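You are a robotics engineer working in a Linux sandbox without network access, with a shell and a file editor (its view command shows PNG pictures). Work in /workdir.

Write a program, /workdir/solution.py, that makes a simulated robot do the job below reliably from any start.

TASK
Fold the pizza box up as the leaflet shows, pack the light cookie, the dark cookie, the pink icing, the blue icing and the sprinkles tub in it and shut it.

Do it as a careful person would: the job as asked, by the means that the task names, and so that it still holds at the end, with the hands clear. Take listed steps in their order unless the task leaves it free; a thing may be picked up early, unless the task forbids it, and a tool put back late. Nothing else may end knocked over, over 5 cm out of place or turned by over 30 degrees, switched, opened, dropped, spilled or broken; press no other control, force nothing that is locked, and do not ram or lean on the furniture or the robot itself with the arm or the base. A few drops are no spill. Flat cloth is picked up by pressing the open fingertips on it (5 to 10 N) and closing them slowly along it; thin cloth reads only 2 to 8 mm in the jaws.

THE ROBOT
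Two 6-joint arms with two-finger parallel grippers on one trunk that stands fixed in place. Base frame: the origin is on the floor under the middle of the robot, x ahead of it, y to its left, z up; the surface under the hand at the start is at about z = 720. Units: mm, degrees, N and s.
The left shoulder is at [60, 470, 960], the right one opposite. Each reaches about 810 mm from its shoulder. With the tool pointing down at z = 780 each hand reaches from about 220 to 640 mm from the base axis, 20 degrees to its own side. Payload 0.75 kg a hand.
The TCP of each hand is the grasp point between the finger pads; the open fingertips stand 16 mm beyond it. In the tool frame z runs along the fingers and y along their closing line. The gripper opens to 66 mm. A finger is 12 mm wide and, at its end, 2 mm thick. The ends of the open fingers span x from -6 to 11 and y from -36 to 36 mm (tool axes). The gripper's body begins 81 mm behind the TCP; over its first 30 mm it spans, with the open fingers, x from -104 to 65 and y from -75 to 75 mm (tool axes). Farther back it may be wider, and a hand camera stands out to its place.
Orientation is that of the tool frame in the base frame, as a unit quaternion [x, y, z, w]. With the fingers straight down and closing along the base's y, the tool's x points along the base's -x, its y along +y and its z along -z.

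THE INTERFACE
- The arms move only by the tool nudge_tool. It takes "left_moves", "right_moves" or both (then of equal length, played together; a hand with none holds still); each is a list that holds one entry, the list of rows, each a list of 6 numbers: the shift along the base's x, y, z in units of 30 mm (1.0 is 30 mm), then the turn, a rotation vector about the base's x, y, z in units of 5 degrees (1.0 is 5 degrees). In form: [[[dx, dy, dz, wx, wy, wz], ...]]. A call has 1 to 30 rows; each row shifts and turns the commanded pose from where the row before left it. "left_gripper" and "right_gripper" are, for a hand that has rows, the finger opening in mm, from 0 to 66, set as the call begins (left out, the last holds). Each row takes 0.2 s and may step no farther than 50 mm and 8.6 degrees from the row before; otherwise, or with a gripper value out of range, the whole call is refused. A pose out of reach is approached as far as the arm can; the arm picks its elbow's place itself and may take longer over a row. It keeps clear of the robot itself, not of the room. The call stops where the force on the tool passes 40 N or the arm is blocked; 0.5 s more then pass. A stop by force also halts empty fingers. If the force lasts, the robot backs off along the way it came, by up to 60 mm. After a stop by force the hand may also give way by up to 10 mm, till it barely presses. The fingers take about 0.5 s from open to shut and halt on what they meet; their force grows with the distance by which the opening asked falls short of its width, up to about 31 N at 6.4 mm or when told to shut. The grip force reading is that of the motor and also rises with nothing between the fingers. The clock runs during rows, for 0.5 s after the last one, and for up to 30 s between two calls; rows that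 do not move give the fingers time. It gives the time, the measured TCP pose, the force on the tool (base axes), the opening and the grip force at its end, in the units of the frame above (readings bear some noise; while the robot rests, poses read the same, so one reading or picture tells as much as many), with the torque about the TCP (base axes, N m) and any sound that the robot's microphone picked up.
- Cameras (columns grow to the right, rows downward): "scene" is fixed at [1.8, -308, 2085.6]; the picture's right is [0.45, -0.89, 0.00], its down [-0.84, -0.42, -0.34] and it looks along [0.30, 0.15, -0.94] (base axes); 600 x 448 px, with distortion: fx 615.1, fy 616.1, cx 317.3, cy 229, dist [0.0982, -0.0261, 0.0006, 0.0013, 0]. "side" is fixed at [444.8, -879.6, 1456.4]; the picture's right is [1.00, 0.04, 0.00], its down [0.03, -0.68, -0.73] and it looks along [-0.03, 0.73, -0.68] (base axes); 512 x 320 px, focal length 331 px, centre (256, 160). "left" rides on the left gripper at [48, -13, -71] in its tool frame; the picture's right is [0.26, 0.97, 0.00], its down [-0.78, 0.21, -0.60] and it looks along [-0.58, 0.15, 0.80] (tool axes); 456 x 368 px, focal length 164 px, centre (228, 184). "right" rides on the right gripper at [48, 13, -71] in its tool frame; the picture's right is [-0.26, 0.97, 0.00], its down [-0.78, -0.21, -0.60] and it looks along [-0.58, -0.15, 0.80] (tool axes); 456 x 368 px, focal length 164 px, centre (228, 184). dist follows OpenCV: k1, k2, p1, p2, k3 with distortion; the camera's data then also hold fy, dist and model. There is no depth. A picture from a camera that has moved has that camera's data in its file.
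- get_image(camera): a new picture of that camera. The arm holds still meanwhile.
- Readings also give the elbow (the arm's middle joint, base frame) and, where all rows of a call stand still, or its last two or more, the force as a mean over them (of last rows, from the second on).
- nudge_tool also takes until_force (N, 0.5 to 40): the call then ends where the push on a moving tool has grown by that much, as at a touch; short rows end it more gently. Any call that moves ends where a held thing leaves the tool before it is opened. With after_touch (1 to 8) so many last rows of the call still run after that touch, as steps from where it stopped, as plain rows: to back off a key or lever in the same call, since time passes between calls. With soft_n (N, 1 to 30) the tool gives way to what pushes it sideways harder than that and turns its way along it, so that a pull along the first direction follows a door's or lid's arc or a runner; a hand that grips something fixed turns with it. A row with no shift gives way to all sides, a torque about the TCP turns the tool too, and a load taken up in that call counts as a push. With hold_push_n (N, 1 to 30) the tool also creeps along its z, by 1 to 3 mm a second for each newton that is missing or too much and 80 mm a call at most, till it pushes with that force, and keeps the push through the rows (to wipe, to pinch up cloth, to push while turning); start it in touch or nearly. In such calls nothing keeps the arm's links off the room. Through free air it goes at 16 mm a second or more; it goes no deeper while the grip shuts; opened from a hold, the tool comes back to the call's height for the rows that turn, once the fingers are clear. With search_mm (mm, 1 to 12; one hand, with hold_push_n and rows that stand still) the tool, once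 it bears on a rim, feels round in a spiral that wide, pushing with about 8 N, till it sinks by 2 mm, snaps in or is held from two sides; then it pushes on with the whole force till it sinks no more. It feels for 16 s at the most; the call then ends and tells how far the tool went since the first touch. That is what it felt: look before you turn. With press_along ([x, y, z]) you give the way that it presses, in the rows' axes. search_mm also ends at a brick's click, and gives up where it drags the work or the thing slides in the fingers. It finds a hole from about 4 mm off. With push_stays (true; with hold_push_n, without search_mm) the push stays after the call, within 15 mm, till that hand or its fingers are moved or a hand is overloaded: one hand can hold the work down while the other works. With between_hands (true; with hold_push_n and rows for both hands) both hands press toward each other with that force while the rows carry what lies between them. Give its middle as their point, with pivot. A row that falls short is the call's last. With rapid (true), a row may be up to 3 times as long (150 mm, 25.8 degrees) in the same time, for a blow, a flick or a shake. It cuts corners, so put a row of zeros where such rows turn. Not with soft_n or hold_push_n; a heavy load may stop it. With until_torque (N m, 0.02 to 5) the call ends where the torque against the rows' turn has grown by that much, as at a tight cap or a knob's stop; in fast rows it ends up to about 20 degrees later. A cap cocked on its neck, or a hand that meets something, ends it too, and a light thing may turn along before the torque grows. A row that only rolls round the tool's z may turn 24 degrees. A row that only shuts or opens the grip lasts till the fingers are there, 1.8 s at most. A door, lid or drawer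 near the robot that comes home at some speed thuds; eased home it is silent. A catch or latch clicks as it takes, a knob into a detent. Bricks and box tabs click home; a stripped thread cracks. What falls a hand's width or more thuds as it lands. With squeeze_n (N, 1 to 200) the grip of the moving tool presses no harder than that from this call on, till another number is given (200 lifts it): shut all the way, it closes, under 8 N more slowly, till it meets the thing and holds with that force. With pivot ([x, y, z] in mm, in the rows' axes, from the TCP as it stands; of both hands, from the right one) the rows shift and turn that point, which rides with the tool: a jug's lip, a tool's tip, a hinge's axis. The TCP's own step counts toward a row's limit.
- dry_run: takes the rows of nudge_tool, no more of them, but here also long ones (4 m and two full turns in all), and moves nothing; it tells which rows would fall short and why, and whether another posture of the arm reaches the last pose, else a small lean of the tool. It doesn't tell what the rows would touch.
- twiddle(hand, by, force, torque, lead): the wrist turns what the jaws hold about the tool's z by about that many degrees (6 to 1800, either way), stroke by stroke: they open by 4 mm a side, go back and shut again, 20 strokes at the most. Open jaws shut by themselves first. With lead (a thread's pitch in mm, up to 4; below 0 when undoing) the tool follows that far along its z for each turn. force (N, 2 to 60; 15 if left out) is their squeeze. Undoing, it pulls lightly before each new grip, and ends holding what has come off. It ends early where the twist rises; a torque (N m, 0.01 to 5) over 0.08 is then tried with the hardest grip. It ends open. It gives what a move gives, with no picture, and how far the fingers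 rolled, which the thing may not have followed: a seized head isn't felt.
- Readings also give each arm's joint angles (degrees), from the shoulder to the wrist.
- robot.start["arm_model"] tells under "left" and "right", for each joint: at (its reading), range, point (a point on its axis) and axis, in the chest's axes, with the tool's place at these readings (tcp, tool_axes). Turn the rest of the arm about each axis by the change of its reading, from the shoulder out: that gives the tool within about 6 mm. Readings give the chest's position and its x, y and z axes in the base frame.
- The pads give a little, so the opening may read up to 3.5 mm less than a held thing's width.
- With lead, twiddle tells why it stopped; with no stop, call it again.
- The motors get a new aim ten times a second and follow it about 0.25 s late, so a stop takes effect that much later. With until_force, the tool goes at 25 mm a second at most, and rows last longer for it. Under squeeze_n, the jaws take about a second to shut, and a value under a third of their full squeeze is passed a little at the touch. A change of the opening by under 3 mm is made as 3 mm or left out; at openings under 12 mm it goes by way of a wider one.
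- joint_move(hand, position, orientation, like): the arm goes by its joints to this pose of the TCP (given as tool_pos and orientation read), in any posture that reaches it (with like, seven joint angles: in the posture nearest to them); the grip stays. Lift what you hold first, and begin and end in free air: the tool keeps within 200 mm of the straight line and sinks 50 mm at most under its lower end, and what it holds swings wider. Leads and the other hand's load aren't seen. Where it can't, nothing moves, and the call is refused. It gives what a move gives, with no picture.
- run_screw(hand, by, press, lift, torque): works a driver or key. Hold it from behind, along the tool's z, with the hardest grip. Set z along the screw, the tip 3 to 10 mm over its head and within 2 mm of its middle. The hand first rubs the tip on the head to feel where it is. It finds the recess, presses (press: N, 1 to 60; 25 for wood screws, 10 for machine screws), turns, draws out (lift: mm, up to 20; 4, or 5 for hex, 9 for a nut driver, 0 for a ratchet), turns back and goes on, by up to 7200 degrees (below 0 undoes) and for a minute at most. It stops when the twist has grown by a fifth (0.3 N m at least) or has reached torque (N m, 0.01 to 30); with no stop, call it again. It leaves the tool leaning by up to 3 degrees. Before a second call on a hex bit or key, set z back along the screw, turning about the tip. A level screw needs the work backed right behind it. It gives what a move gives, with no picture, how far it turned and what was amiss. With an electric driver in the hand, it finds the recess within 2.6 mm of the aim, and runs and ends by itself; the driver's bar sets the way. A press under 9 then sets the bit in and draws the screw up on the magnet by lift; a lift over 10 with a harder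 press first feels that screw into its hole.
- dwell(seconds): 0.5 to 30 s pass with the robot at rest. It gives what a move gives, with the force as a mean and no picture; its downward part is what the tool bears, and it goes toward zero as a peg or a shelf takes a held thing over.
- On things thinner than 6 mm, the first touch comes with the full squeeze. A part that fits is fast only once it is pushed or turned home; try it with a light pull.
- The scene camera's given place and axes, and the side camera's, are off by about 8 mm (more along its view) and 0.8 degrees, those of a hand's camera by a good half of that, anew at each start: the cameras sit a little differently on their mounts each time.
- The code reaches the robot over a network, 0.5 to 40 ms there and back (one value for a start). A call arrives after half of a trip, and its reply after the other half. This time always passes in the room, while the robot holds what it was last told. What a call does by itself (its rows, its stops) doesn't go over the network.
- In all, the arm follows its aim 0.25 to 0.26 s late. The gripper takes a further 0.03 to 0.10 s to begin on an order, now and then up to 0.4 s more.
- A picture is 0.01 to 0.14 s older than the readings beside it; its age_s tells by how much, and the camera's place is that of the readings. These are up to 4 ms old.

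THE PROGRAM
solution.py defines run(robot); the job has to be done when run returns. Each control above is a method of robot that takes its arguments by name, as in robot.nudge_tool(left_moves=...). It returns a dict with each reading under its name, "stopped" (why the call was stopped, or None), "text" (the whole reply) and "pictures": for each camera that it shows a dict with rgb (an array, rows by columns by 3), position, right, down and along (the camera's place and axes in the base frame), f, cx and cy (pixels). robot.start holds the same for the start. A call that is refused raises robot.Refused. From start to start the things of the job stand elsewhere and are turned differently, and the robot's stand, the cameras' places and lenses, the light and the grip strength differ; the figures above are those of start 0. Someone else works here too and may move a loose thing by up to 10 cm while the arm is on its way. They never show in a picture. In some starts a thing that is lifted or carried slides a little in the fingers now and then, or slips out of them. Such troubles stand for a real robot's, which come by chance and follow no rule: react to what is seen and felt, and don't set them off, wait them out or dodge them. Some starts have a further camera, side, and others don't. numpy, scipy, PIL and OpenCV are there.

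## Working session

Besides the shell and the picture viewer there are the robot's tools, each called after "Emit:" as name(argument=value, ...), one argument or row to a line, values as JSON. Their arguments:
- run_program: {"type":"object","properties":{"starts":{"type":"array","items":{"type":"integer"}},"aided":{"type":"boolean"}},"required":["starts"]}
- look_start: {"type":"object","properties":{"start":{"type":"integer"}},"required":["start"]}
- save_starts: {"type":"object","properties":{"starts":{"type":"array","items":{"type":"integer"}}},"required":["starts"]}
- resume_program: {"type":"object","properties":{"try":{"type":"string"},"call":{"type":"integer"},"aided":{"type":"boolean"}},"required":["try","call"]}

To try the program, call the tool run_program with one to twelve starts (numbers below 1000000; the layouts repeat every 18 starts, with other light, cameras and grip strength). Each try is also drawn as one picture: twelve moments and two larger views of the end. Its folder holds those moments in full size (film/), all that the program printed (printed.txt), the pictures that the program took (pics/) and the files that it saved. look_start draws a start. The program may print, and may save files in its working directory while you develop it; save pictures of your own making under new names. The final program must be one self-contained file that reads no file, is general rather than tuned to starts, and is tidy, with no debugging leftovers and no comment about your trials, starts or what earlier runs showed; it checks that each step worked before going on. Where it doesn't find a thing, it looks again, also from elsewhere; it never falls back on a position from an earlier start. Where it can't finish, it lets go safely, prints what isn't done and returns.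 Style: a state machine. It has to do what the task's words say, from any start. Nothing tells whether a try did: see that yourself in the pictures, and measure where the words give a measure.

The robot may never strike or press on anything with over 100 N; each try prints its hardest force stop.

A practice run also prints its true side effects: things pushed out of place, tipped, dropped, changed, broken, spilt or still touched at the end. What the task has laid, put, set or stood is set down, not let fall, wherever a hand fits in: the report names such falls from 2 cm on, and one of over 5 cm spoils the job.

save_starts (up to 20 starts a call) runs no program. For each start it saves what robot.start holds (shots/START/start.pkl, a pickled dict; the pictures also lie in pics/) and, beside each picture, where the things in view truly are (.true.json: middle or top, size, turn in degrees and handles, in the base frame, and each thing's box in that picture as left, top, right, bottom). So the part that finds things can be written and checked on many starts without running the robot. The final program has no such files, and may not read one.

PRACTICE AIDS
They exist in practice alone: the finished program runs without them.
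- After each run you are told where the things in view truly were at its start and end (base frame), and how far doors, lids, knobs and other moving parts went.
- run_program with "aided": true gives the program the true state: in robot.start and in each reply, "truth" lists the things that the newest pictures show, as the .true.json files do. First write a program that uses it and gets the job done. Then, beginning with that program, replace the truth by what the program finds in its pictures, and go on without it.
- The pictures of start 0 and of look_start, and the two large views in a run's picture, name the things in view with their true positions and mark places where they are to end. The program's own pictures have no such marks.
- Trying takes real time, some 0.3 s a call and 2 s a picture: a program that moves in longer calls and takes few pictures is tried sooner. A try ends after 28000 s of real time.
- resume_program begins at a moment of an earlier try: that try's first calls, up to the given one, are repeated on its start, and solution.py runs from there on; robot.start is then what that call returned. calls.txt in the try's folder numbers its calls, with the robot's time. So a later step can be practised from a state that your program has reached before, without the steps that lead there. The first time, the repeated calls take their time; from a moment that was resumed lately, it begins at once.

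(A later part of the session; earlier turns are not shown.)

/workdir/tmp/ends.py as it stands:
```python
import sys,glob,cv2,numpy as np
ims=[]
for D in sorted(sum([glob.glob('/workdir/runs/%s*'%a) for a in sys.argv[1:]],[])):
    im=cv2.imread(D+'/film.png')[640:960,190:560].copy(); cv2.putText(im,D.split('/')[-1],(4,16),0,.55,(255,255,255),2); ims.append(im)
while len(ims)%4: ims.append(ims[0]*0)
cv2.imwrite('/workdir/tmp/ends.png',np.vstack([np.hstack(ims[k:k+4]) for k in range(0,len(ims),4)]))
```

```bash
cd /workdir && cat src/c_card.py src/e_bench.py
```

```text
# ---------------------------------------------------------------------------------------- the card

NEAR, FAR = 1, -1       # the box's two sides, along its x axis
BACK, FRONT = 1, -1     # its two ends, along its y axis
HALF_THICKNESS = 1.5
WALL, LID = 48.2, 182.3
HALF_WIDTH = 91.5
EARS = [('ear', side, end) for end in (FRONT, BACK) for side in (NEAR, FAR)]
CHAINS = ['front', 'ridge', 'inner'], ['back', 'lid']


def blank_parts():
    """name: (parent, point on the crease, direction away from the parent, outline) on the flat blank."""
    def whole(*half):
        return list(half) + [(-x, y) for x, y in half[::-1]]

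    def handed(side, *outline):
        return [(side * x, y) for x, y in outline][::side]

    parts = {
        'base': (None, (0, 0), (0, 0), whole((91.5, -96.5), (91.5, 96.5))),
        'front': ('base', (0, -96.5), (0, -1), whole((91.5, -144.7), (91.5, -96.5))),
        'ridge': ('front', (0, -144.7), (0, -1), whole((88, -151.3), (91.5, -144.7))),
        'inner': ('ridge', (0, -151.3), (0, -1),
                  whole((33, -199), (33, -202), (66, -202), (66, -199), (86, -199), (88, -151.3))),
        'back': ('base', (0, 96.5), (0, 1), whole((91.5, 96.5), (91.5, 144.7))),
        'lid': ('back', (0, 144.7), (0, 1), whole((86.6, 144.7), (86.6, 327))),
        'flap': ('lid', (0, 327), (0, 1), whole((80, 327), (68, 368))),
    }
    for side in (NEAR, FAR):
        parts['side', side] = ('base', (side * 91.5, 0), (side, 0),
                               handed(side, (91.5, -93.3), (139.5, -93.3), (139.5, 93.3), (91.5, 93.3)))
        parts['ear', side, FRONT] = (('side', side), (0, -93.3), (0, -1),
                                     handed(side, (94.5, -93.3), (94.5, -155), (126, -155), (137, -137), (137, -93.3)))
        parts['ear', side, BACK] = (('side', side), (0, 93.3), (0, 1),
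                                    handed(side, (137, 93.3), (137, 131), (126, 149), (94.5, 149), (94.5, 93.3)))
        parts['wing', side] = ('lid', (side * 86.6, 0), (side, 0),
                               handed(side, (86.6, 149), (100, 158), (113, 173), (125, 195), (125, 306), (86.6, 320)))
    return parts


class Blank:
    """The flat blank: its parts, a map of them, and points along their cut edges and creases."""
    CORNER = vec(-150, -215)

    def __init__(self):
        parts = blank_parts()
        self.names = list(parts)
        self.parent = [self.names.index(p[0] or 'base') for p in parts.values()]
        self.crease = np.array([(*p[1], 0) for p in parts.values()], float)
        self.axis = np.cross([(*p[2], 0) for p in parts.values()], Z)
        self.carries = np.eye(len(parts), dtype=bool)
        for k in range(len(parts) - 1, 0, -1):
            self.carries[self.parent[k]] |= self.carries[k]
        self.map = np.full((600, 300), -1, np.int16)
        for k, (*_, outline) in enumerate(parts.values()):
            cv2.fillPoly(self.map, [np.round(outline - self.CORNER).astype(np.int32)], k)
        marks = []
        for k, (*_, outline) in enumerate(parts.values()):
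            for a, b in zip(np.array(outline), np.roll(outline, -1, 0)):
                length, along = np.linalg.norm(b - a), unit(b - a)
                out = vec(along[1], -along[0])
                for s in np.linspace(3, length - 3, int(length / 5.5)) if length > 11 else ():
                    beside = self.part_at(a + s * along + 1.8 * out)
                    in_slit = abs(a[0]) == abs(b[0]) == 94.5
                    if not in_slit and (beside < 0 or (k and beside == self.parent[k])):
                        marks.append((*(a + s * along), 0, *along, 0, k, beside >= 0))
        marks = np.array(marks)
        self.point, self.along = marks[:, :3], marks[:, 3:6]
        self.part, self.fold = marks[:, 6].astype(int), marks[:, 7] > 0

    def part_at(self, points):
        cell = np.clip(np.round(points - self.CORNER), 0, (299, 599)).astype(int)
        return self.map[cell[..., 1], cell[..., 0]]


BLANK = Blank()


class Crease:
    """A crease: a point on it, the way its part points when flat, and the way that it folds."""

    def __init__(self, origin, out, up):
        self.origin, self.out, self.up, self.axis = origin, out, up, np.cross(out, up)

    def ray(self, angle):
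        cos, sin = cos_sin(angle)
        return cos * self.out + sin * self.up

    def at(self, out, up, angle=0):
        """A point that turns with the part: so far along it, and so far off its inner face."""
        return self.origin + out * self.ray(angle) + up * self.ray(angle + 90)

    def hand(self, tip, lean, tilt=0, flip=1):
        """A pose closing across the crease: leaning about it, tilted along it, and either way round."""
        return tip, turn(tilt * self.ray(lean)) @ tool_axes(flip * self.ray(lean), -self.ray(lean + 90))


class Box:
    """Where the card lies (x, y, yaw) and how far each of its creases is folded."""

    def __init__(self, values):
        self.values = np.array(values, float)
        self.middle, self.yaw = vec(*self.values[:2], TABLE), self.values[2]
        self.axes = turn(self.yaw * Z)
        R, origin = [self.axes], [self.middle + HALF_THICKNESS * Z]
        for parent, crease, axis, angle in zip(BLANK.parent[1:], BLANK.crease[1:], BLANK.axis[1:], self.values[3:]):
            R.append(R[parent] @ turn(angle * axis))
            origin.append(origin[parent] + (R[parent] - R[-1]) @ crease)
        self.R, self.origin = np.array(R), np.array(origin)

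    @property
    def slope(self):
        """How steeply the back wall and the lid rise together."""
        return self['back'] + self['lid'] * LID / (LID + WALL)

    @property
    def can_rest(self):
        """Whether the card could stay like this: only what is locked in keeps a tight fold."""
        fold = self['ridge'] + self['inner']
        return (fold > 150 if self['front'] > 72 else fold < 122) and (self['lid'] > 72) == (self['back'] > 72)

    @staticmethod
    def flat(x, y, yaw):
        return Box(np.r_[x, y, yaw, np.zeros(len(BLANK.names) - 1)])

    @staticmethod
    def index(name):
        return BLANK.names.index(name) + 2

    def __getitem__(self, name):
        return self.values[self.index(name)]

    def with_angles(self, angles):
        values = self.values.copy()
        for name, angle in angles.items():
            values[self.index(name)] = angle
        return Box(values)

    def sloped(self, slope):
        return self.with_angles({'back': slope, 'lid': 0})

    def placed(self, x, y, yaw):
        return Box(np.r_[x, y, yaw, self.values[3:]])

    def at(self, *point):
        """A point given in the box's frame, whose origin is on the table under the base's middle."""
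        return self.middle + self.axes @ vec(*point)

    def crease(self, name, along=0):
        """A part's crease, with its origin at this place along it (as on the flat blank)."""
        k = BLANK.names.index(name)
        R, origin = self.R[BLANK.parent[k]], self.origin[BLANK.parent[k]]
        return Crease(origin + R @ (BLANK.crease[k] + along * abs(BLANK.axis[k])), R @ np.cross(Z, BLANK.axis[k]), R[:, 2])

    def points(self):
        """Points along all of its edges."""
        return self.origin[BLANK.part] + np.einsum('nij,nj->ni', self.R[BLANK.part], BLANK.point)

    def twists(self):
        """How the card moves with each of the values."""
        creases = [spin(R @ axis, origin + R @ crease)
                   for R, origin, axis, crease in zip(self.R, self.origin, BLANK.axis, BLANK.crease)]
        return np.array([slide(X), slide(Y), spin(Z, self.middle)] + creases[1:])

    def slots_behind(self, points, eye):
        """Which of the points the eye sees against the dark slots in the base."""
        floor = points + (points - eye) * (points[:, 2:] - self.origin[0, 2]) / np.maximum(eye[2] - points[:, 2:], 1)
        x, y, _ = ((floor - self.middle) @ self.axes).T
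        return (abs(abs(x) - 49.5) < 19) & (abs(y + 89.5) < 4.5)

    def hides(self, points, eye):
        """Which of the points some part of the card hides from the eye."""
        near = (points[None] - self.origin[:, None]) @ self.R
        far = (eye - self.origin)[:, None] @ self.R
        crosses = (near[..., 2] * far[..., 2] < 0) & (abs(near[..., 2]) > 2)
        share = near[..., 2:] / np.where(crosses[..., None], near[..., 2:] - far[..., 2:], 1)
        hit = BLANK.part_at((near + share * (far - near))[..., :2])
        return (crosses & (hit == np.arange(len(self.R))[:, None])).any(0)


# ---------------------------------------------------------------------------------------- looking and getting about

PARKED = {'left': (vec(350, 330, 985), DOWN), 'right': (vec(400, -680, 950), DOWN)}


def gazing(target, R, distance):
    """The pose from which the hand's camera sees a target, clear of the fingers, at this distance."""
    return target - R @ (vec(44, 0, -87) + distance * unit(vec(-.15, 0, 1))), R


class Bench:
    """The two arms, the cameras and what is known of the card."""

    def __init__(self, robot):
        self.robot, self.rig = robot, Rig(robot.start)
        self.left, self.right = (Arm(robot, hand, self.rig.values[Rig.FAULT[hand]]) for hand in ('left', 'right'))
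        self.box = Box.flat(400, -250, 180)
        self.stale, self.unsure, self.outcomes, self.trust = False, [], [{}], 99
        self.troubles, self.tray = 0, None

    def view(self, camera):
        arm = {'left': self.left, 'right': self.right}.get(camera)
        if arm:
            arm.grip(66, rows=1)
        return View(self.rig, camera, self.robot.get_image(camera=camera)['pictures'][camera], arm and arm.joints)

    def room(self, pose):
        """How far the hand would be from the card and from whatever is low on the table."""
        balls = hull(pose)
        to_card = np.linalg.norm(balls[:, None] - self.box.points(), axis=2).min(1)
        return (np.minimum(to_card, balls[:, 2] - TABLE - 25) - HULL[:, 3]).min()

    def body_room(self, pose):
        """How far the hand's body, without its fingers, would be from the card."""
        return (np.linalg.norm(hull(pose)[2:, None] - self.box.points(), axis=2).min(1) - HULL[2:, 3]).min()

    def travel(self, arm, pose):
        """Takes an empty hand to a pose in free air, over the top of the card."""
        here = arm.aim
        needed = min(20, self.room(here) - 3, self.room(pose) - 3)
        for rise, fall in sorted(grid(*[np.arange(0, 161, 40)] * 2), key=sum):
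            start, end = shifted(here, rise * Z), shifted(pose, fall * Z)
            if min(arm.margin(start) + 99 * (rise == 0), arm.margin(end)) < -3:
                continue
            way = np.linspace(arm.joints_at(start) if rise else arm.q, arm.joints_at(end), 16)
            if min(self.room(arm.pose_at(q)) for q in way) > needed:
                break
        else:
            raise Trouble(f'the {arm.hand} hand finds no free way')
        if rise:
            arm.line(start, step=45)
        try:
            arm.jump(end)
        except self.robot.Refused:
            for q in way[3::4]:
                arm.jump(arm.pose_at(q))
        if fall:
            arm.line(pose, step=45)

    def park(self, arm):
        self.travel(arm, PARKED[arm.hand])

    def stations(self, arm, count):
        """A short tour of widely different postures from which the hand's camera sees the flat blank."""
        poses = []
        for y, distance, heading, tilt, way in grid((-130, 60, 250), (200, 290), np.arange(0, 360, 45), (0, 25, 45),
                                                    np.arange(0, 360, 60)):
            pose = gazing(self.box.at(0, y, 0), turn(tilt * vec(*cos_sin(way), 0)) @ turn(heading * Z) @ DOWN, distance)
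            if arm.margin(pose) > 10 and self.room(pose) > 40 and (hull(pose)[:, 0] + HULL[:, 3]).max() < 600:
                poses.append(pose)
        q = np.array([arm.joints_at(pose) for pose in poses]) * vec(3, 2, 2, 1, 2, .7)
        chosen = [np.linalg.norm(q - q.mean(0), axis=1).argmin()]
        while len(chosen) < count:
            chosen.append(np.linalg.norm(q[:, None] - q[chosen], axis=2).min(1).argmax())
        tour = [chosen.pop(0)]
        while chosen:
            tour.append(chosen.pop(np.linalg.norm(q[chosen] - q[tour[-1]], axis=1).argmin()))
        return [poses[k] for k in tour]

    def feel_fingers(self):
        """Finds the right hand's true length by touching the blank."""
        arm, heights = self.right, []
        arm.grip(0)
        for y in (-40, 120):
            def plan(x, heading):
                return [(self.box.at(x, y, z), turn(heading * Z) @ DOWN) for z in (70, 12, -2)]
            _, (above, near, under) = arm.easiest(plan, grid((0, 60, -60), (0, 45, -45)))
            self.travel(arm, above)
            arm.line(near)
            arm.line(under, step=5)
            heights.append(arm.pose[0][2] - TABLE - 2 * HALF_THICKNESS)
            arm.line(above)
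        arm.longer += np.mean(heights)
        self.stale = True

    def look(self):
        """Finds the card anew; where creases have been worked on, the right hand's camera looks from two ends."""
        arm, views = self.right, []
        lid_work = any(BLANK.carries[BLANK.names.index('back'), BLANK.names.index(name)] for name in self.unsure)
        x = 50 * np.mean([name[1] for name in self.unsure if isinstance(name, tuple)] or [0])
        y = 170 if lid_work and self.box.slope < 70 else 0
        for tilt in ((30, -30), (15, -38), (38, -15))[self.troubles % 3] if self.unsure else ():
            def plan(lean, heading):
                R = turn(tilt * self.box.axes[:, 0]) @ turn((self.box.yaw + 180 + heading) * Z) @ turn(lean * Y) @ DOWN
                return [gazing(self.box.at(x, y, 25 + y / 4), R, 270)]
            self.travel(arm, arm.easiest(plan, grid((0, -15, 15), (0, 25, -25)), enough=10)[1][0])
            views.append(self.view('right'))
        self.park(arm)
        views.insert(0, self.view('scene'))
        guesses = np.unique([self.box.with_angles(angles).values for angles in [{}] + self.outcomes * bool(self.unsure)], axis=0)
        box = max((track(Box(guess), views, self.unsure, self.trust) for guess in guesses), key=lambda box: support(box, views))
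        if agreement(box, views) < .5:
            self.unsure = BLANK.names[1:]
            raise Trouble('the card is not to be seen as expected')
        self.box, self.stale, self.unsure = box, False, []

    def expect(self, *outcomes):
        """Notes how an action on some creases should leave them, and how else it may turn out."""
        self.box, self.outcomes = self.box.with_angles(outcomes[0]), list(outcomes)
        self.doubt(99)

    def doubt(self, trust=6):
        """Has the next look go into the creases that were last worked on, with this much trust in their outcome."""
        self.unsure = [name for name in BLANK.names if name in self.outcomes[0] or name in self.unsure]
        self.stale, self.trust = True, trust

    def approach(self, arm, pose, gap):
        """Goes to the pose from which an action begins, and makes sure that the card has not been moved."""
        arm.grip(gap, rows=1)
        self.travel(arm, pose)
        self.stale = True
        seen = track(self.box, [self.view('scene')])
        if np.linalg.norm((seen.values - self.box.values)[:3] * (1, 1, 2)) > 5:
            raise Trouble('the card has been moved')

    def pin(self):
        """The left hand holds the box down by the ridge of its front wall."""
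        def plan(pitch, roll, x, heading):
            pointing = self.box.axes @ turn(heading * Z) @ vec(0, *cos_sin(-pitch))
            on = self.box.at(x, -92, 50), tool_axes(np.cross(pointing, Z), pointing) @ turn(roll * Z)
            return [shifted(on, 45 * Z), on]

        arm = self.left
        _, (above, on) = arm.easiest(plan, grid((52, 45), (0, 90, -90), (0, 30, 60), (10, -10, 30, -30)))
        self.approach(arm, above, 0)
        arm.line(on, step=15)
        arm.press(-10 * Z)

    def unpin(self):
        self.left.shift(45 * Z, push=0 * Z)
        self.park(self.left)
```

```bash
cd /workdir && cat src/g_packing.py src/h_states.py
```

```text
# ---------------------------------------------------------------------------------------- packing

GRIP_HEIGHT = 5         # of the fingertips over the floor on which a thing stands


class Packer(Folder):
    """Finds the five things and sets them in the box, with whichever hand reaches."""

    def __init__(self, robot):
        super().__init__(robot)
        self.places, self.taken_at, self.fallen = {}, {}, set()

    def in_box(self, point, inset):
        return abs((point - self.box.middle) @ self.box.axes)[:2].max() < 80 - inset

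    def in_tray(self, point):
        """How far inside the tray's rim a point is."""
        return cv2.pointPolygonTest(self.tray, tuple(point[:2]), True)

    def on_floor(self, point):
        """The point of the box's floor, the tray or the table that is under this one."""
        return vec(*point[:2], TABLE + (BOX_FLOOR if self.in_box(point, -10) else TRAY_FLOOR * (self.in_tray(point) > 0)))

    def find_things(self):
        """Finds the things in a view of the scene; for what that doesn't show, the hands' cameras look too."""
        view = self.view('scene')
        self.tray = find_tray(view)
        self.places = {thing: find_thing(view, thing, *WORKTOP) for thing in THINGS}
        for arm, target in ((self.left, vec(*self.tray.mean(0), TABLE)), (self.right, self.box.middle),
                            (self.left, vec(300, 100, TABLE)), (self.right, vec(330, -330, TABLE))):
            missing = [thing for thing in THINGS if self.places[thing] is None]
            if not missing:
                break
            with suppress(Unreachable):
                self.travel(arm, arm.easiest(
                    lambda heading, lean: [gazing(target, turn(heading * Z) @ turn(lean * Y) @ DOWN, 300)],
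                    grid((0, 40, -40), (0, -20)))[1][0])
                view = self.view(arm.hand)
                self.places.update({thing: find_thing(view, thing, *WORKTOP) for thing in missing})
                self.park(arm)
        for thing, place in self.places.items():
            if place is None:
                raise Trouble(f'the {thing.name} is not to be seen')
            self.places[thing] = self.on_floor(place)

    def gap_around(self, thing, point):
        """How much room the thing would have at this point from the other things."""
        return min(np.linalg.norm((point - place)[:2]) - other.radius - thing.radius
                   for other, place in self.places.items() if other != thing)

    def packed(self, thing):
        return self.in_box(self.places[thing], thing.radius - 2) and self.gap_around(thing, self.places[thing]) > -8

    def slot(self, thing):
        """The thing's own place in the box; if another thing lies there, the roomiest place."""
        own = self.box.at(*thing.slot, BOX_FLOOR)
        others = [self.box.at(*xy, BOX_FLOOR) for xy in grid(*[np.linspace(-1, 1, 21) * (72 - thing.radius)] * 2)]
        return own if self.gap_around(thing, own) > 4 else max(others, key=lambda place: self.gap_around(thing, place))

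    def free_spots(self, thing):
        """Free places on the tray and the table, those first that lie best for both hands."""
        card = self.box.points()[:, :2]
        spots = [self.on_floor(vec(*xy, 0)) for xy in grid(np.arange(280, 521, 15), np.arange(-130, 131, 15))]
        spots = [spot for spot in spots if abs(self.in_tray(spot)) > thing.radius + 16 and self.gap_around(thing, spot) > 20
                 and np.linalg.norm(card - spot[:2], axis=1).min() > thing.radius + 25 and not self.in_box(spot, -20)]
        return sorted(spots, key=lambda spot: max(np.linalg.norm(spot - shoulder) for shoulder in SHOULDER.values()))

    def stance(self, arm, thing, point, tilt, headings, gap):
        """The best heading for a hand that comes down round the thing at this point, so tilted and so far open."""
        def plan(heading):
            return [(point + z * Z, turn(heading * Z) @ turn(tilt * Y) @ DOWN) for z in (0, 65)]

        def clear(poses):
            tip, R = poses[0]
            fingers = tip + np.outer(FLIPS, R[:, 1]) * (gap / 2 + 2)
            return (self.body_room(poses[0]) > -10
                    and min(self.gap_around(thing, finger) for finger in fingers) + thing.radius > 8
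                    and np.linalg.norm(fingers[:, None, :2] - card[:, :2], axis=2).min() > 5)

        card = self.box.points()
        (heading,), poses = arm.easiest(plan, grid(headings), clear, 0)
        return heading, poses

    def route(self, arm, thing, start, goal):
        """The hand's orientations for taking a thing and for setting it down; it tilts only as far as its reach asks."""
        best, least = None, 0
        for tilt in (0, -14, 14, -26, 26, -35):
            with suppress(Unreachable):
                heading, taking = self.stance(arm, thing, start, tilt, np.arange(0, 360, 15), 66)
                _, setting = self.stance(arm, thing, goal, tilt, heading + np.arange(-90, 91, 15), 2 * thing.radius + 9)
                ease = min(map(arm.margin, taking + setting + between(taking[1], setting[1], 8)))
                if ease > least:
                    best, least = (taking[0][1], setting[0][1]), ease + 2 if ease < 9 else np.inf
        if best is None:
            raise Unreachable(f'the {arm.hand} hand cannot move the {thing.name}')
        return best

    def pack(self, thing):
        """Sets a thing in the box; where neither hand reaches both, one hand first brings it within the other's reach."""
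        start, slot = self.places[thing], self.slot(thing)
        self.fallen.discard(thing)
        for arm in (self.left, self.right):
            with suppress(Unreachable):
                return self.transfer(arm, thing, slot, *self.route(arm, thing, start, slot))
        for spot in self.free_spots(thing)[:18:3]:
            with suppress(Unreachable):
                self.route(self.right, thing, spot, slot)
                return self.transfer(self.left, thing, spot, *self.route(self.left, thing, start, spot))
        raise Unreachable(f'neither hand can bring the {thing.name} to the box')

    def take_thing(self, arm, thing, R):
        """Centres the open hand over a thing by its camera, feels for the floor and grips it gently."""
        place = self.places[thing]
        self.approach(arm, (place + 55 * Z, R), 66)
        for _ in range(4):
            arm.settle()
            seen = find_thing(self.view(arm.hand), thing, place[:2], (50, 50), place[2] - TABLE)
            if seen is None or np.linalg.norm(seen - place) > 20:
                raise Trouble(f'the {thing.name} has been moved')
            place, off = seen, np.linalg.norm((seen - arm.pose[0])[:2])
            arm.line((place + (thing.height + 12) * Z, R))
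            if off < 2 and arm.pose[0][2] < place[2] + 45:
                break
        arm.settle()
        arm.line((place + 8 * Z, R), step=10)
        arm.line((place - 3 * Z, R), step=4)
        floor = arm.pose[0][2] - place[2]
        if floor > 10:
            raise Trouble(f'a finger has met the {thing.name}')
        arm.line((place + (floor + GRIP_HEIGHT) * Z, R))
        arm.grip(0, rows=8, squeeze=thing.squeeze)
        if not -8 < arm.gap - 2 * thing.radius < 4:
            raise Trouble(f'the fingers missed the {thing.name}')
        return floor

    def transfer(self, arm, thing, goal, taking, setting):
        """Carries a thing to a goal, no higher than the other things and the box's walls ask, and sets it down."""
        floor = self.take_thing(arm, thing, taking)
        start = self.taken_at[arm] = arm.aim
        end, card = goal + (floor + GRIP_HEIGHT) * Z, self.box.points()
        way = []
        for point, R in between(start, (end, setting), int(np.linalg.norm(end - start[0]) / 18) + 8):
            beside = np.maximum(np.linalg.norm((card - point)[:, :2], axis=1) - thing.radius - 14, 0)
            way.append((point + max(32, (card[:, 2] - TABLE + 8 - beside).max()) * Z, R))
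        try:
            arm.line(way[0], step=12)
            arm.follow(way)
            arm.settle()
            arm.line((end - 2 * Z, setting), step=10)
        except Slipped:
            del self.taken_at[arm]
            self.fallen.add(thing)
            raise
        arm.grip(2 * thing.radius + 9, rows=3)
        del self.taken_at[arm]
        arm.line((goal + 75 * Z, setting), step=15)
        self.park(arm)

    def put_back(self, arm):
        """Sets what the hand still holds down where it was taken."""
        if arm in self.taken_at:
            pose = self.taken_at.pop(arm)
            arm.line((vec(*arm.aim[0][:2], TABLE + 70), arm.aim[1]))
            arm.line(shifted(pose, 60 * Z))
            arm.line(pose, step=12)


# ---------------------------------------------------------------------------------------- shutting

TUCK = (-124, 100), (-110, 94), (-97, 86), (-88, 81), (-81, 78)    # y and z of the fingertips that turn the flap in
SHUT, AJAR = {'back': 87, 'lid': 89, 'flap': 90}, {'back': 30, 'lid': 38, 'flap': 60}


class Shutter(Packer):
    """The right hand swings the lid over from behind; the left holds the box and then tucks the flap in."""

    def __init__(self, robot):
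        super().__init__(robot)
        self.pressed = False

    def things_show(self):
        view = self.view('scene')
        return sum(find_thing(view, thing, self.box.middle[:2], (90, 90), BOX_FLOOR) is not None for thing in THINGS) > 1

    def on_lid(self, back, lid, out, off=0):
        """A point of the lid's outer face with its two creases at these angles."""
        return self.box.with_angles({'back': back}).crease('lid').at(out, -HALF_THICKNESS - off, lid)

    def from_behind(self, pitch, roll=0):
        """The orientation of a hand that points to the box's front and so steeply down."""
        return tool_axes(-self.box.axes[:, 0], -self.box.crease('back').ray(pitch)) @ turn(roll * Z)

    def from_front(self, y, z, pitch, heading, flip):
        """The pose of shut fingers that point into the box over its front wall."""
        pointing = self.box.axes @ turn(heading * Z) @ vec(0, *cos_sin(-pitch))
        return self.box.at(0, y, z), tool_axes(flip * self.box.axes[:, 1], pointing)

    def lid_swing(self):
        """The poses in which the fingers get behind the lid and push it two thirds shut."""
        def pose(back, lid, out, off=0):
            pitch = np.interp(back + lid, (90, 180), (40, 75))
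            R = self.from_behind(pitch)
            return self.on_lid(back, lid, out, off) - np.interp(back + lid - pitch, (80, 100), (5.5, -5.5)) * R[:, 0], R

        back, lid = self.box['back'], min(self.box['lid'], 56)
        return ([pose(back, lid, 225 - 2 * lid, 25 + max(lid, 0)), pose(back, lid, 160 - lid, 25)]
                + [pose(back + k * (90 - back), lid, 160 - lid, max(18 - 36 * k, 0)) for k in np.linspace(0, 1, 15)]
                + [pose(90, angle, 160 - angle) for angle in np.linspace(lid, 58, 16)])

    def lid_hold(self, roll):
        """The poses in which the fingers slide to the lid's hinge and spread there."""
        def pose(share, gap=0):
            lid, out, pitch = vec(58, 102, 63) + share * vec(2, -34, 7)
            return (self.on_lid(90, lid, out) - (gap / 2 + 5.5 - 4.5 * share) * self.from_behind(pitch)[:, 0],
                    self.from_behind(pitch, share * roll))

        return [pose(share) for share in np.linspace(0, 1, 16)], {gap: pose(1, gap) for gap in (15, 30, 45, 60)}

    def shut_lid(self):
        left, right = self.left, self.right

        def flat(lid, roll):
            return self.on_lid(89, lid + 1, 37), self.from_behind(lid, roll)

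        def left_plan(*style):
            return [self.from_front(y, z, *style) for y, z in ((-92, 95), (-92, 50), (-140, 100), *TUCK, (-84, 68))]

        _, (above, pin, clear, *tuck, low) = left.easiest(left_plan, grid((48, 54), (12, 25), FLIPS))
        outside, *swing = self.lid_swing()
        (roll,), _ = right.easiest(lambda roll: [outside, *swing, flat(61, roll), flat(90, roll)], [(90,), (-90,)])
        slide_back, spread = self.lid_hold(roll)
        self.approach(left, above, 0)
        left.line(pin, step=15)
        left.press(-10 * Z)
        self.approach(right, outside, 30)
        self.expect(SHUT, AJAR)
        self.pressed = False
        right.line(swing[0])
        right.follow(swing[1:])
        right.grip(0)
        right.follow(slide_back, push=-2 * Z)
        for gap, pose in spread.items():
            right.line(pose, gap=gap)
        right.line(flat(61, roll), swing=3)
        right.press(-12 * Z)
        left.shift(3 * Z, push=0 * Z)
        left.line(shifted(drawn_back(left.aim, 15), -15 * self.box.axes[:, 1]))
        left.line(clear)
        left.line(tuck[0])
        right.line(flat(70, roll), swing=3)
        left.follow(tuck[1:])
        right.line(flat(75, roll), swing=3)
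        left.line(low, step=6)
        right.line(flat(80, roll), swing=3)
        left.line(shifted(drawn_back(left.aim, 50), -20 * self.box.axes[:, 1]), push=0 * Z)
        right.line(flat(90, roll), swing=2)
        right.hold(SET_TIME)
        right.shift(70 * Z, push=0 * Z)
        self.park(left)

    def press_lid(self):
        """Presses the lid's front edge down flush."""
        arm = self.right

        def plan(heading, lean):
            return [(self.box.at(0, -68, z), turn(heading * Z) @ turn(lean * Y) @ DOWN) for z in (105, 50)]

        _, (above, on) = arm.easiest(plan, grid((0, 45), (0, -15, -30)))
        self.approach(arm, above, 0)
        self.expect({'back': 88, 'lid': 93})
        arm.line(on, step=8)
        arm.press(-10 * Z)
        arm.hold(SET_TIME)
        arm.line(above, push=0 * Z)
        self.pressed = True

# ---------------------------------------------------------------------------------------- the state machine
# Where the right arm best reaches each piece of work: the box's x, y and yaw.

FOR_SIDES, FOR_FRONT = vec(405, -325, 162), vec(412, -385, 187)
FOR_WING, FOR_FLAP = {FAR: vec(365, -222, 167), NEAR: vec(405, -205, 190)}, vec(402, -205, 187)
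FOR_PACKING, FOR_HANDOVER, FOR_LID = vec(365, -30, 183), vec(390, -260, 183), vec(370, -150, 183)
ASIDE = vec((0, 0, 0), (15, -15, 6), (-15, -15, -6), (-15, 15, 6), (15, 15, -6))


class Job(Shutter):
    """Each state looks at its part of the job. It acts on it and comes again, or hands on to the next state."""
    TRIES = {'survey': 4, 'sides': 36, 'ears': 32, 'front_wall': 24, 'back_wall': 12, 'wings': 20, 'flap': 12,
             'packing': 50, 'lid': 20}

    def __init__(self, robot):
        super().__init__(robot)
        self.state, self.visits, self.goes, self.misses = 'survey', Counter(), Counter(), Counter()

    def run(self):
        while self.state != 'done':
            self.visits[self.state] += 1
            if self.visits[self.state] > self.TRIES[self.state]:
                self.give_up()
                return
            self.step()

    def step(self):
        try:
            if self.stale:
                self.look()
            self.state = getattr(self, self.state)() or self.state
        except (Trouble, self.robot.Refused) as trouble:
            print(f'{self.state}: {trouble}')
            self.visits[self.state] += 2
            self.troubles += 1
            if self.state != 'survey':
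                self.doubt()
            self.let_go()

    def let_go(self):
        """Frees both hands after trouble."""
        for arm in (self.right, self.left):
            for move in (lambda: self.put_back(arm), lambda: arm.grip(min(arm.gap + 22 * (arm.gap > .8), 66), rows=3),
                         lambda: arm.line(drawn_back(arm.aim, 50), push=0 * Z), lambda: self.park(arm)):
                try:
                    if np.linalg.norm(arm.aim[0] - PARKED[arm.hand][0]) > 40:
                        move()
                except (Trouble, self.robot.Refused):
                    arm.resume()

    def give_up(self):
        self.let_go()
        states = list(self.TRIES)
        print('Not done:', ', '.join(states[states.index(self.state):]))

    def clear_of_tray(self, place):
        return place - Y * max(0, self.box.placed(*place).points()[:, 1].max() + 10 - self.tray[:, 1].min())

    def work(self, place, action, *args):
        """Does an action if the card is in reach and about at this place; else slides it there, or a little aside."""
        task, off = (action, *args), self.clear_of_tray(place) - self.box.values[:3]
        if np.hypot(*off[:2]) < 40 and abs(off[2]) < 12:
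            try:
                action(*args)
                self.goes[task] += 1
                return
            except Unreachable:
                place = place + ASIDE[self.misses[task] % len(ASIDE)]
                self.misses[task] += 1
        self.move_card(self.clear_of_tray(place))

    def survey(self):
        """Finds the blank and calibrates both arms and the cameras on it."""
        self.rig.values[:] = 0
        for arm in (self.left, self.right):
            arm.jump(PARKED[arm.hand])
        views = [self.view('scene')]
        self.box = find_blank(views[0])
        for arm, count in ((self.right, 13), (self.left, 9)):
            for pose in self.stations(arm, count):
                self.travel(arm, pose)
                views.append(self.view(arm.hand))
            self.park(arm)
        if abs(find_blank(self.view('scene')).values - self.box.values).max() > 2:
            raise Trouble('the blank has been moved')
        self.box, good = calibrate(self.box, views)
        if len(good) < .75 * len(views):
            raise Trouble('the views of the blank disagree')
        self.tray = find_tray(views[0])
        self.feel_fingers()
        return 'sides'

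    def tries(self, *task):
        return self.goes[task] + self.misses[task] // 2

    def sides(self):
        for side in (NEAR, FAR):
            angle = self.box['side', side]
            if angle < HALF_UP:
                return self.work(FOR_SIDES, self.lift_side, side)
            if side not in self.firm or angle < (85, 84, 83, 81, 78)[min(self.tries(self.stand_side, side), 4)]:
                return self.work(FOR_SIDES, self.stand_side, side)
        return 'ears'

    def ears(self):
        for ear in EARS:
            if self.box[ear] < (83 if self.tries(self.fold_ear, *ear[1:]) < 3 else 70):
                return self.work(FOR_FRONT, self.fold_ear, *ear[1:])
        return 'front_wall'

    def front_wall(self):
        front, fold = self.box['front'], self.box['ridge'] + self.box['inner']
        if self.tabs > 1 or (front > 80 and fold > 150):
            if self.tabs < 2 and self.tries(self.seat_tabs) < 3:
                self.work(FOR_FRONT, self.seat_tabs)
            elif not self.level:
                self.work(FOR_FRONT, self.level_ridge)
            else:
                return 'back_wall'
        elif fold > 45:
            self.tabs = 0
            self.work(FOR_FRONT, self.lock_front)
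        elif front > 40:
            self.work(FOR_FRONT, self.roll_front)
        elif front > 15:
            self.work(FOR_FRONT, self.raise_front)
        else:
            self.work(FOR_FRONT, self.tip_over, FRONT)

    def back_wall(self):
        if self.box.slope > 12:
            return 'wings'
        self.work(FOR_FRONT, self.tip_over, BACK)

    def wings(self):
        low = [side for side in (FAR, NEAR) if self.box['wing', side] < 76]
        if not low:
            return 'flap'
        self.work(FOR_WING[low[0]], self.fold_wing, low[0])

    def flap(self):
        if self.box['flap'] > 50:
            return 'packing'
        self.work(FOR_FLAP, self.fold_flap)

    def packing(self):
        self.find_things()
        loose = [thing for thing in THINGS if thing in self.fallen or not self.packed(thing)]
        if not loose:
            return 'lid'
        self.work(FOR_PACKING if self.tray[:, 1].min() > 32 else FOR_HANDOVER, self.pack, loose[0])

    def lid(self):
        if self.box['back'] < 78 or self.box['lid'] < 78:
            if self.box['flap'] < 56 and self.tries(self.fold_flap) < self.tries(self.shut_lid) + 2:
                self.work(FOR_FLAP, self.fold_flap)
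            else:
                self.work(FOR_LID, self.shut_lid)
        elif self.things_show():
            self.expect(AJAR)
        elif not self.pressed:
            self.press_lid()
        else:
            return 'done'


def run(robot):
    Job(robot).run()
```

```bash
cd /workdir; for s in 7 9 1 3 4 6 8 10; do echo "== $s"; cat runs/067_start$s/printed.txt | grep -v '^ ' | head -12; done; python3 tmp/ends.py 067; cat dev/l.sh
```

```text
== 7
== 9
== 1
== 3
== 4
== 6
== 8
== 10
#!/bin/bash
# usage: l.sh run [tail]; V=1 keeps the per-call lines
cd /workdir; for D in runs/$1*; do echo "== $D"; ( [ -n "$V" ] && cat $D/log.txt || grep -vE '^[0-9]+s#[0-9]+ [lr] \[' $D/log.txt ) | awk '{ if ($0 ~ /^   /) printf "%s", substr($0,3); else printf "\n%s", $0 } END {print ""}' | sed -E 's/ +/ /g; s/\[ /[/g; s/ \]/]/g; s/moved /m/g; s/ err \[[^]]*\]//g; s/^[0-9]+s//; s/\.[0-9]{5,}//; s/\. / /g; s/\.\]/]/g; s/ \(right hand\): the held thing left.*is now the/ slip/' | cut -c1-190 | uniq | tail -n ${2:-100}; done
```

View /workdir/runs/067_start3/film.png

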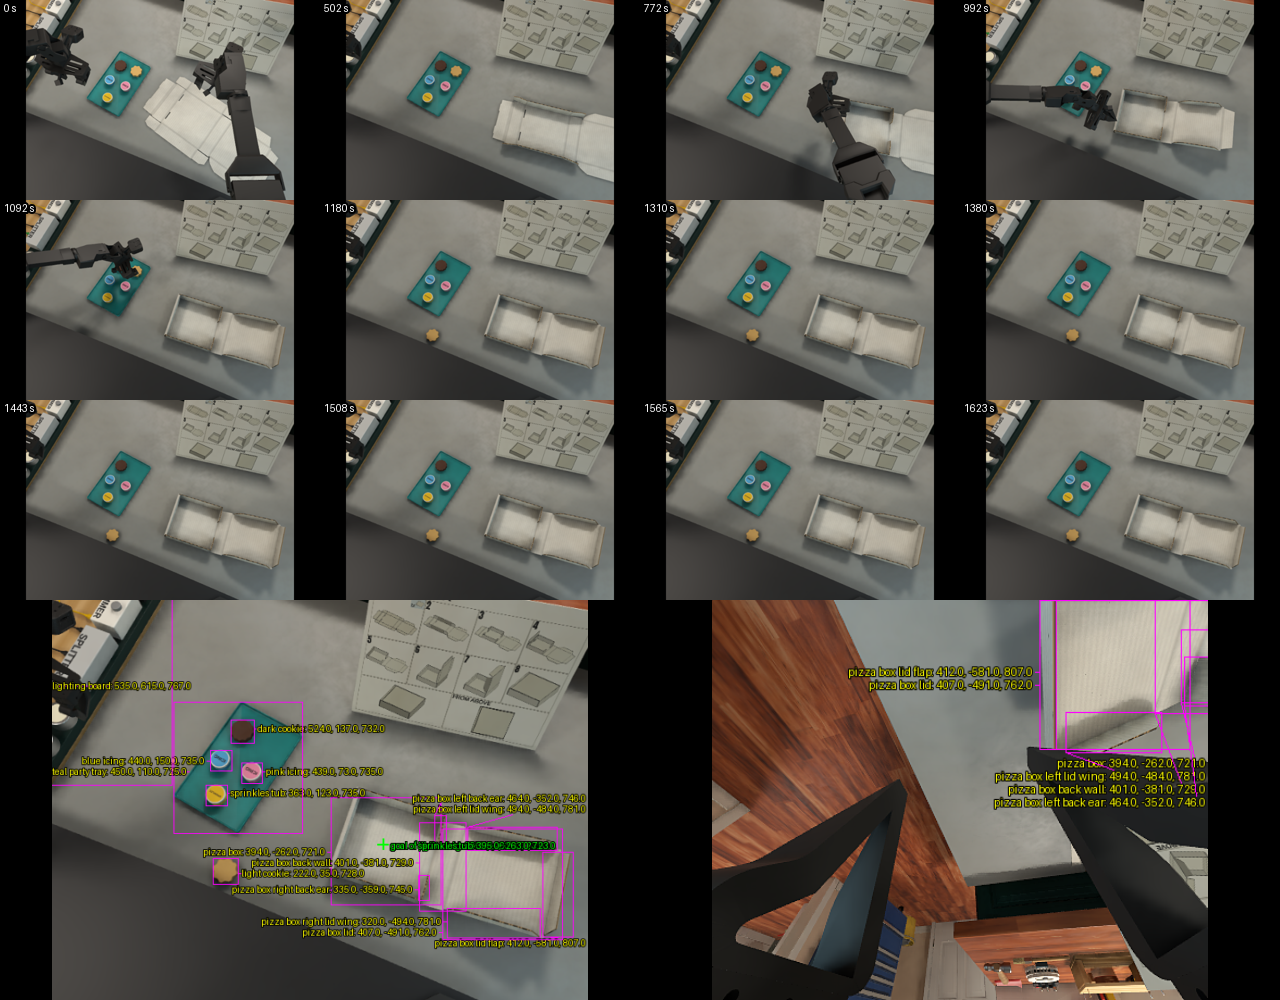

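```bash
cd /workdir && V=1 dev/l.sh 067_start3 90; cat runs/067_start3/printed.txt | tail -30; cat runs/067_start3/stops.txt
```

```text
== runs/067_start3
#477 r [1 -94 12] e [1 0 -1] F [-13 -5 -4] g 8.3 29.0 
#478 r [1 -94 12] e [1 0 -1] F [-14 -6 -4] g 9.0 29.9 
#479 r [1 -93 13] e [1 0 0] F [-15 -5 -2] g 9.6 32.8 
#479 heard: click, click
#480 r [-1 -93 13] e [0 0 1] F [-10 -3 -3] g 40.0 39.4 0.1 
#481 r [0 -94 67] e [0 0 -1] F [1 2 -10] g 39.4 0.0 m[0 -1 0] fr=90(+3) ri=80(-2) in=99(+4) eNf=90(-0) eFf=90(+9)
#489 level_ridge m[-3 -2 0]
#497 tip_over 1 m[1 -3 -2] ba=18(-1)
#516 move_box [365 -222 167] m[1 -1 0]
#526 fold_wing -1
#527 l [142 -537 271] e [4 -1 4] F [3 -2 -3] g 0.0 0.0 25.1 
#530 l [59 -88 59] e [-1 4 9] F [9 -9 10] g 0.0 24.9 
#531 l [58 -88 59] e [-2 4 9] F [5 -5 13] g 0.0 25.1 
#532 r [-127 441 230] e [3 1 0] F [-6 3 -3] g 34.0 33.9 0.0 
#535 r [-121 283 61] e [-2 0 1] F [-13 4 -5] g 33.9 0.1 
#536 r [-119 269 91] e [0 -1 -1] F [-16 4 -11] g 8.0 7.7 0.4 
#537 r [-119 269 92] e [0 -1 0] F [-17 3 -5] g 0.0 1.9 32.7 
#538 r [-119 209 159] e [-1 2 -3] F [2 2 -8] g 1.9 32.8 
#539 r [-59 201 166] e [-2 1 -2] F [-15 0 -1] g 2.6 32.6 
#541 r [-84 252 118] e [0 -4 0] F [13 -7 2] g 2.2 32.7 
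#542 r [-84 255 118] e [0 -1 -1] F [7 -1 2] g 30.0 30.1 0.0 
#543 r [-86 311 146] e [-2 1 0] F [1 -2 -10] g 30.1 0.0 
#544 l [65 -94 92] e [5 -2 -3] F [-1 2 -8] g 0.0 24.5 m[12 5 -3] ba=17(+4) li=-2(-5) fl=-14(-2) wF=90(-3)
#553 move_box [405 -205 190] m[0 2 0] li=-2(-5)
#563 fold_wing 1
#564 l [-32 -538 266] e [1 -3 1] F [-3 3 0] g 0.0 0.0 24.8 
#567 l [58 -89 58] e [-2 3 8] F [6 -15 10] g 0.0 25.2 
#568 l [59 -88 58] e [-1 4 8] F [-1 -2 10] g 0.0 24.8 
#569 r [87 471 230] e [2 1 0] F [-10 8 -1] g 34.0 33.9 0.1 
#572 r [118 285 54] e [0 0 -1] F [-2 6 3] g 33.9 0.2 
#573 r [120 269 89] e [1 -2 -1] F [-5 7 -12] g 8.0 7.7 0.3 
#574 r [120 269 91] e [1 -2 1] F [-5 7 -7] g 0.0 1.9 33.4 
#575 r [117 211 158] e [-2 2 -3] F [-7 11 -3] g 1.9 33.1 
#576 r [57 201 166] e [0 2 -1] F [18 1 -1] g 2.6 33.5 
#578 r [80 256 119] e [-3 0 1] F [-2 3 7] g 1.9 33.1 
#579 r [82 256 117] e [-2 0 -2] F [1 -1 4] g 30.0 29.8 0.0 
#580 r [82 312 146] e [-1 2 0] F [11 -8 1] g 29.8 0.0 
#581 l [66 -95 92] e [6 -3 -3] F [-1 4 -8] g 0.0 25.0 m[-5 3 1] ba=18(+1) li=-2(-1) fl=1(-4) wN=90(-0)
#590 fold_flap
flap: the card has been mm[-5 4 -3] ba=17(+1) li=-2(-1) fl=1(-6) wN=90(-1)
#612 fold_flap m[-2 3 0] ba=18(+1) li=-2(-2) fl=68(+0) things lie[-1 0] dae[-1 1] pie[2 3] ble[1 3] spe[1 4]
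#638 move_box [390 -260 183] m[2 -1 0] things lie[-1 0] dae[-1 1] pie[1 3] ble[0 2] spe[1 4]
#649 transfer left light cookie [280 5 720]
#650 l [9 -594 266] e [1 -2 1] F [-6 2 1] g 66.0 65.9 0.1 
#653 l [-148 -313 59] e [-2 2 0] F [15 -16 3] g 65.9 0.1 
#654 l [-146 -315 59] e [0 0 0] F [-16 14 -8] g 65.9 0.1 
#655 l [-145 -315 60] e [1 1 1] F [-10 9 -6] g 65.9 0.0 
#656 l [-145 -315 60] e [1 1 1] F [-10 9 -6] g 66.0 65.9 0.1 
#658 l [-147 -319 29] e [1 -2 -3] F [3 -1 5] g 65.9 0.0 
#659 l [-149 -316 32] e [-2 1 0] F [15 -15 5] g 65.9 0.2 
#660 l [-150 -316 33] e [-3 1 1] F [-16 16 -8] g 65.9 0.1 
#661 l [-148 -318 31] e [-1 -1 -1] F [-17 18 -8] g 65.9 0.0 
#662 l [-148 -319 31] e [0 -1 -1] F [-15 17 -8] g 66.0 65.9 0.1 
#664 l [-147 -320 31] e [0 0 -1] F [-16 16 -8] g 65.9 0.0 
#665 l [-146 -320 31] e [1 -1 -1] F [-16 17 -7] g 65.9 0.1 
#666 l [-145 -321 32] e [1 -2 0] F [1 -1 -7] g 65.9 0.1 
#667 l [-147 -321 34] e [0 -2 2] F [12 -13 4] g 65.9 0.1 
#668 l [-148 -321 14] e [-2 -2 2] F [13 -13 6] g 65.9 0.0 
#669 l [-150 -319 8] e [-4 0 7] F [14 -14 10] g 65.6 0.1 
#670 l [-146 -322 12] e [0 -2 0] F [-14 15 -10] g 65.9 0.1 
#671 l [-146 -323 14] e [0 -4 1] F [-8 9 -3] g 0.0 51.8 2.9 took tilt 26 gap 51.8 off [5 4.2] z 13.7
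#672 l [-146 -324 41] e [0 -4 -4] F [-6 5 -8] g 51.8 3.4 
#673 l [97 -272 42] e [0 0 1] F [9 -13 4] g 51.8 2.5 
#674 l [98 -272 40] e [1 -1 0] F [9 -14 4] g 51.8 2.8 
#675 l [97 -271 41] e [1 1 1] F [8 -15 4] g 51.8 2.7 
#676 l [100 -271 40] e [3 0 0] F [-2 3 3] g 51.8 2.6 
#677 l [97 -268 9] e [0 3 3] F [6 -9 7] g 51.8 3.2 
#678 l [97 -269 8] e [0 3 2] F [7 -12 5] g 63.0 62.7 0.1 
#679 l [98 -270 77] e [1 2 2] F [1 0 -9] g 62.7 0.0 m[-1 0 0] things lie[-1 -1] dae[-1 1] pie[2 3] ble[1 3] spe[1 3]
#683 transfer right light cookie [359.3 -302.6 723]
#684 r [16 419 239] e [-2 0 9] F [3 -1 -5] g 66.0 65.9 0.1 
#687 r [103 -259 53] e [1 0 -2] F [-3 -6 4] g 65.9 0.1 
#688 r [103 -259 54] e [1 1 -1] F [-6 -11 -8] g 65.9 0.0 
#689 r [103 -259 55] e [0 0 0] F [1 3 -8] g 65.9 0.1 
#690 r [103 -259 55] e [0 0 0] F [1 2 -9] g 66.0 65.9 0.1 took tilt 0 gap 65.9 off [-8.9 -70.4] z 55.4
packing: the light cookie has been mm[-1 0 0] ba=18(+2) li=-2(-2) fl=68(-0)
packing: the light cookie is not to be seen m[-1 -1 0] ba=18(+1) li=-2(-2) fl=68(-0)
packing: the light cookie is not to be seen m[-1 -1 0] ba=18(+1) li=-2(-1) fl=68(-0)
packing: the light cookie is not to be seen m[-1 -1 0] ba=18(+1) li=-2(-2) fl=68(-0)
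packing: the light cookie is not to be seen m[-1 -1 0] ba=18(+1) li=-2(-1) fl=68(-1)
packing: the light cookie is not to be seen m[-1 -1 0] ba=18(+0) li=-2(+0) fl=68(-1)
packing: the light cookie is not to be seen m[-1 -1 0] ba=18(+1) li=-2(-2) fl=68(-1)
packing: the light cookie is not to be seen m[-1 -1 0] ba=18(+1) li=-2(-1) fl=68(-1)
packing: the light cookie is not to be seen m[-1 -1 0] ba=18(+0) li=-2(-0) fl=68(-1)
packing: the light cookie is not to be seen m[-1 -1 0] ba=18(+1) li=-2(-2) fl=68(-1)
packing: the light cookie is not to be seen m[-1 -1 0] ba=18(+1) li=-2(-1) fl=68(-1)
packing: the light cookie is not to be seen m[-1 -1 0] ba=18(+0) li=-2(-1) fl=68(-1)
packing: the light cookie is not to be seen
Not done: packing, lid
#1069 end packing cpu 237
203 clock: 344.1
left_tool_pos: [351.2, 331.6, 1005.1]
left_orientation: [-0.001, 1.0, -0.004, 0.003]
left_ft_force: [-0.4, -0.3, 0.6]
left_mean force: [0.2, -0.6, -0.05]
left_moment: [-0.02, 0.0, 0.03]
left_finger_gap: 65.9
left_finger_force: 0.0
left_joint angles: [25.3, -6.2, 0.0, 107.7, 0.2, 78.1, 25.3]
left_elbow: [83.9, 457.8, 1265.0]
right_tool_pos: [544.0, -186.4, 755.5]
right_orientation: [-0.638, 0.648, -0.279, 0.31]
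right_ft_force: [0.9, 1.0, 1.0]
right_mean force: [0.36, 2.64, 13.2]
right_moment: [0.23, 0.3, 0.19]
right_finger_gap: 47.0
right_finger_force: 0.1
right_joint angles: [39.8, 45.5, 0.0, 98.3, -102.5, 28.0, 43.8]
right_elbow: [256.0, -305.9, 1128.1]
right joints allow a turn about the tool's z of: [130.0, -220.0]
chest position: [0.0, 0.0, 960.0]
chest axes: [[1.0, 0.0, 0.0], [0.0, 1.0, 0.0], [0.0, 0.0, 1.0]]
stops so far: 1, the hardest at 40 N
stopped in row 1 (right hand): the force on the tool passed its limit at 40 N (the readings are from after the stop); the commanded pose is now the measured one
224 clock: 374.4
left_tool_pos: [351.2, 331.6, 1005.1]
left_orientation: [-0.001, 1.0, -0.004, 0.003]
left_ft_force: [0.4, 0.0, 0.3]
left_moment: [0.0, -0.01, -0.02]
left_finger_gap: 65.9
left_finger_force: 0.0
left_joint angles: [25.3, -6.2, 0.0, 107.7, 0.2, 78.1, 25.3]
left_elbow: [83.9, 457.8, 1265.0]
right_tool_pos: [521.0, -218.4, 739.9]
right_orientation: [-0.628, 0.77, -0.094, -0.068]
right_ft_force: [-2.3, -1.4, 1.3]
right_moment: [0.11, 0.0, -0.01]
right_finger_gap: 22.7
right_finger_force: 2.3
right_joint angles: [33.0, 56.2, 0.0, 62.2, -12.5, 68.7, -40.1]
right_elbow: [297.1, -316.2, 1076.8]
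right joints allow a turn about the tool's z of: [210.0, -130.0]
chest position: [0.0, 0.0, 960.0]
chest axes: [[1.0, 0.0, 0.0], [0.0, 1.0, 0.0], [0.0, 0.0, 1.0]]
stops so far: 1, the hardest at 40 N
stopped in row 1 (right hand): the held thing left the tool; the commanded pose is now the measured one
470 clock: 782.6
left_tool_pos: [351.2, 331.6, 1005.1]
left_orientation: [-0.001, 1.0, -0.004, 0.003]
left_ft_force: [0.1, -0.6, 0.3]
left_moment: [-0.01, -0.03, -0.04]
left_finger_gap: 65.9
left_finger_force: 0.2
left_joint angles: [25.3, -6.2, 0.0, 107.7, 0.2, 78.1, 25.3]
left_elbow: [83.9, 457.8, 1265.0]
right_tool_pos: [417.7, -305.4, 758.4]
right_orientation: [-0.168, 0.985, -0.031, 0.018]
right_ft_force: [-2.5, -1.8, -0.8]
right_moment: [0.17, -0.25, -0.01]
right_finger_gap: 35.5
right_finger_force: 0.3
right_joint angles: [26.7, 29.9, 0.0, 111.0, -6.4, 38.5, 12.3]
right_elbow: [240.0, -380.0, 1189.9]
right joints allow a turn about the tool's z of: [160.0, -180.0]
chest position: [0.0, 0.0, 960.0]
chest axes: [[1.0, 0.0, 0.0], [0.0, 1.0, 0.0], [0.0, 0.0, 1.0]]
stops so far: 1, the hardest at 40 N
stopped in row 1 (right hand): the held thing left the tool; the commanded pose is now the measured one
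```

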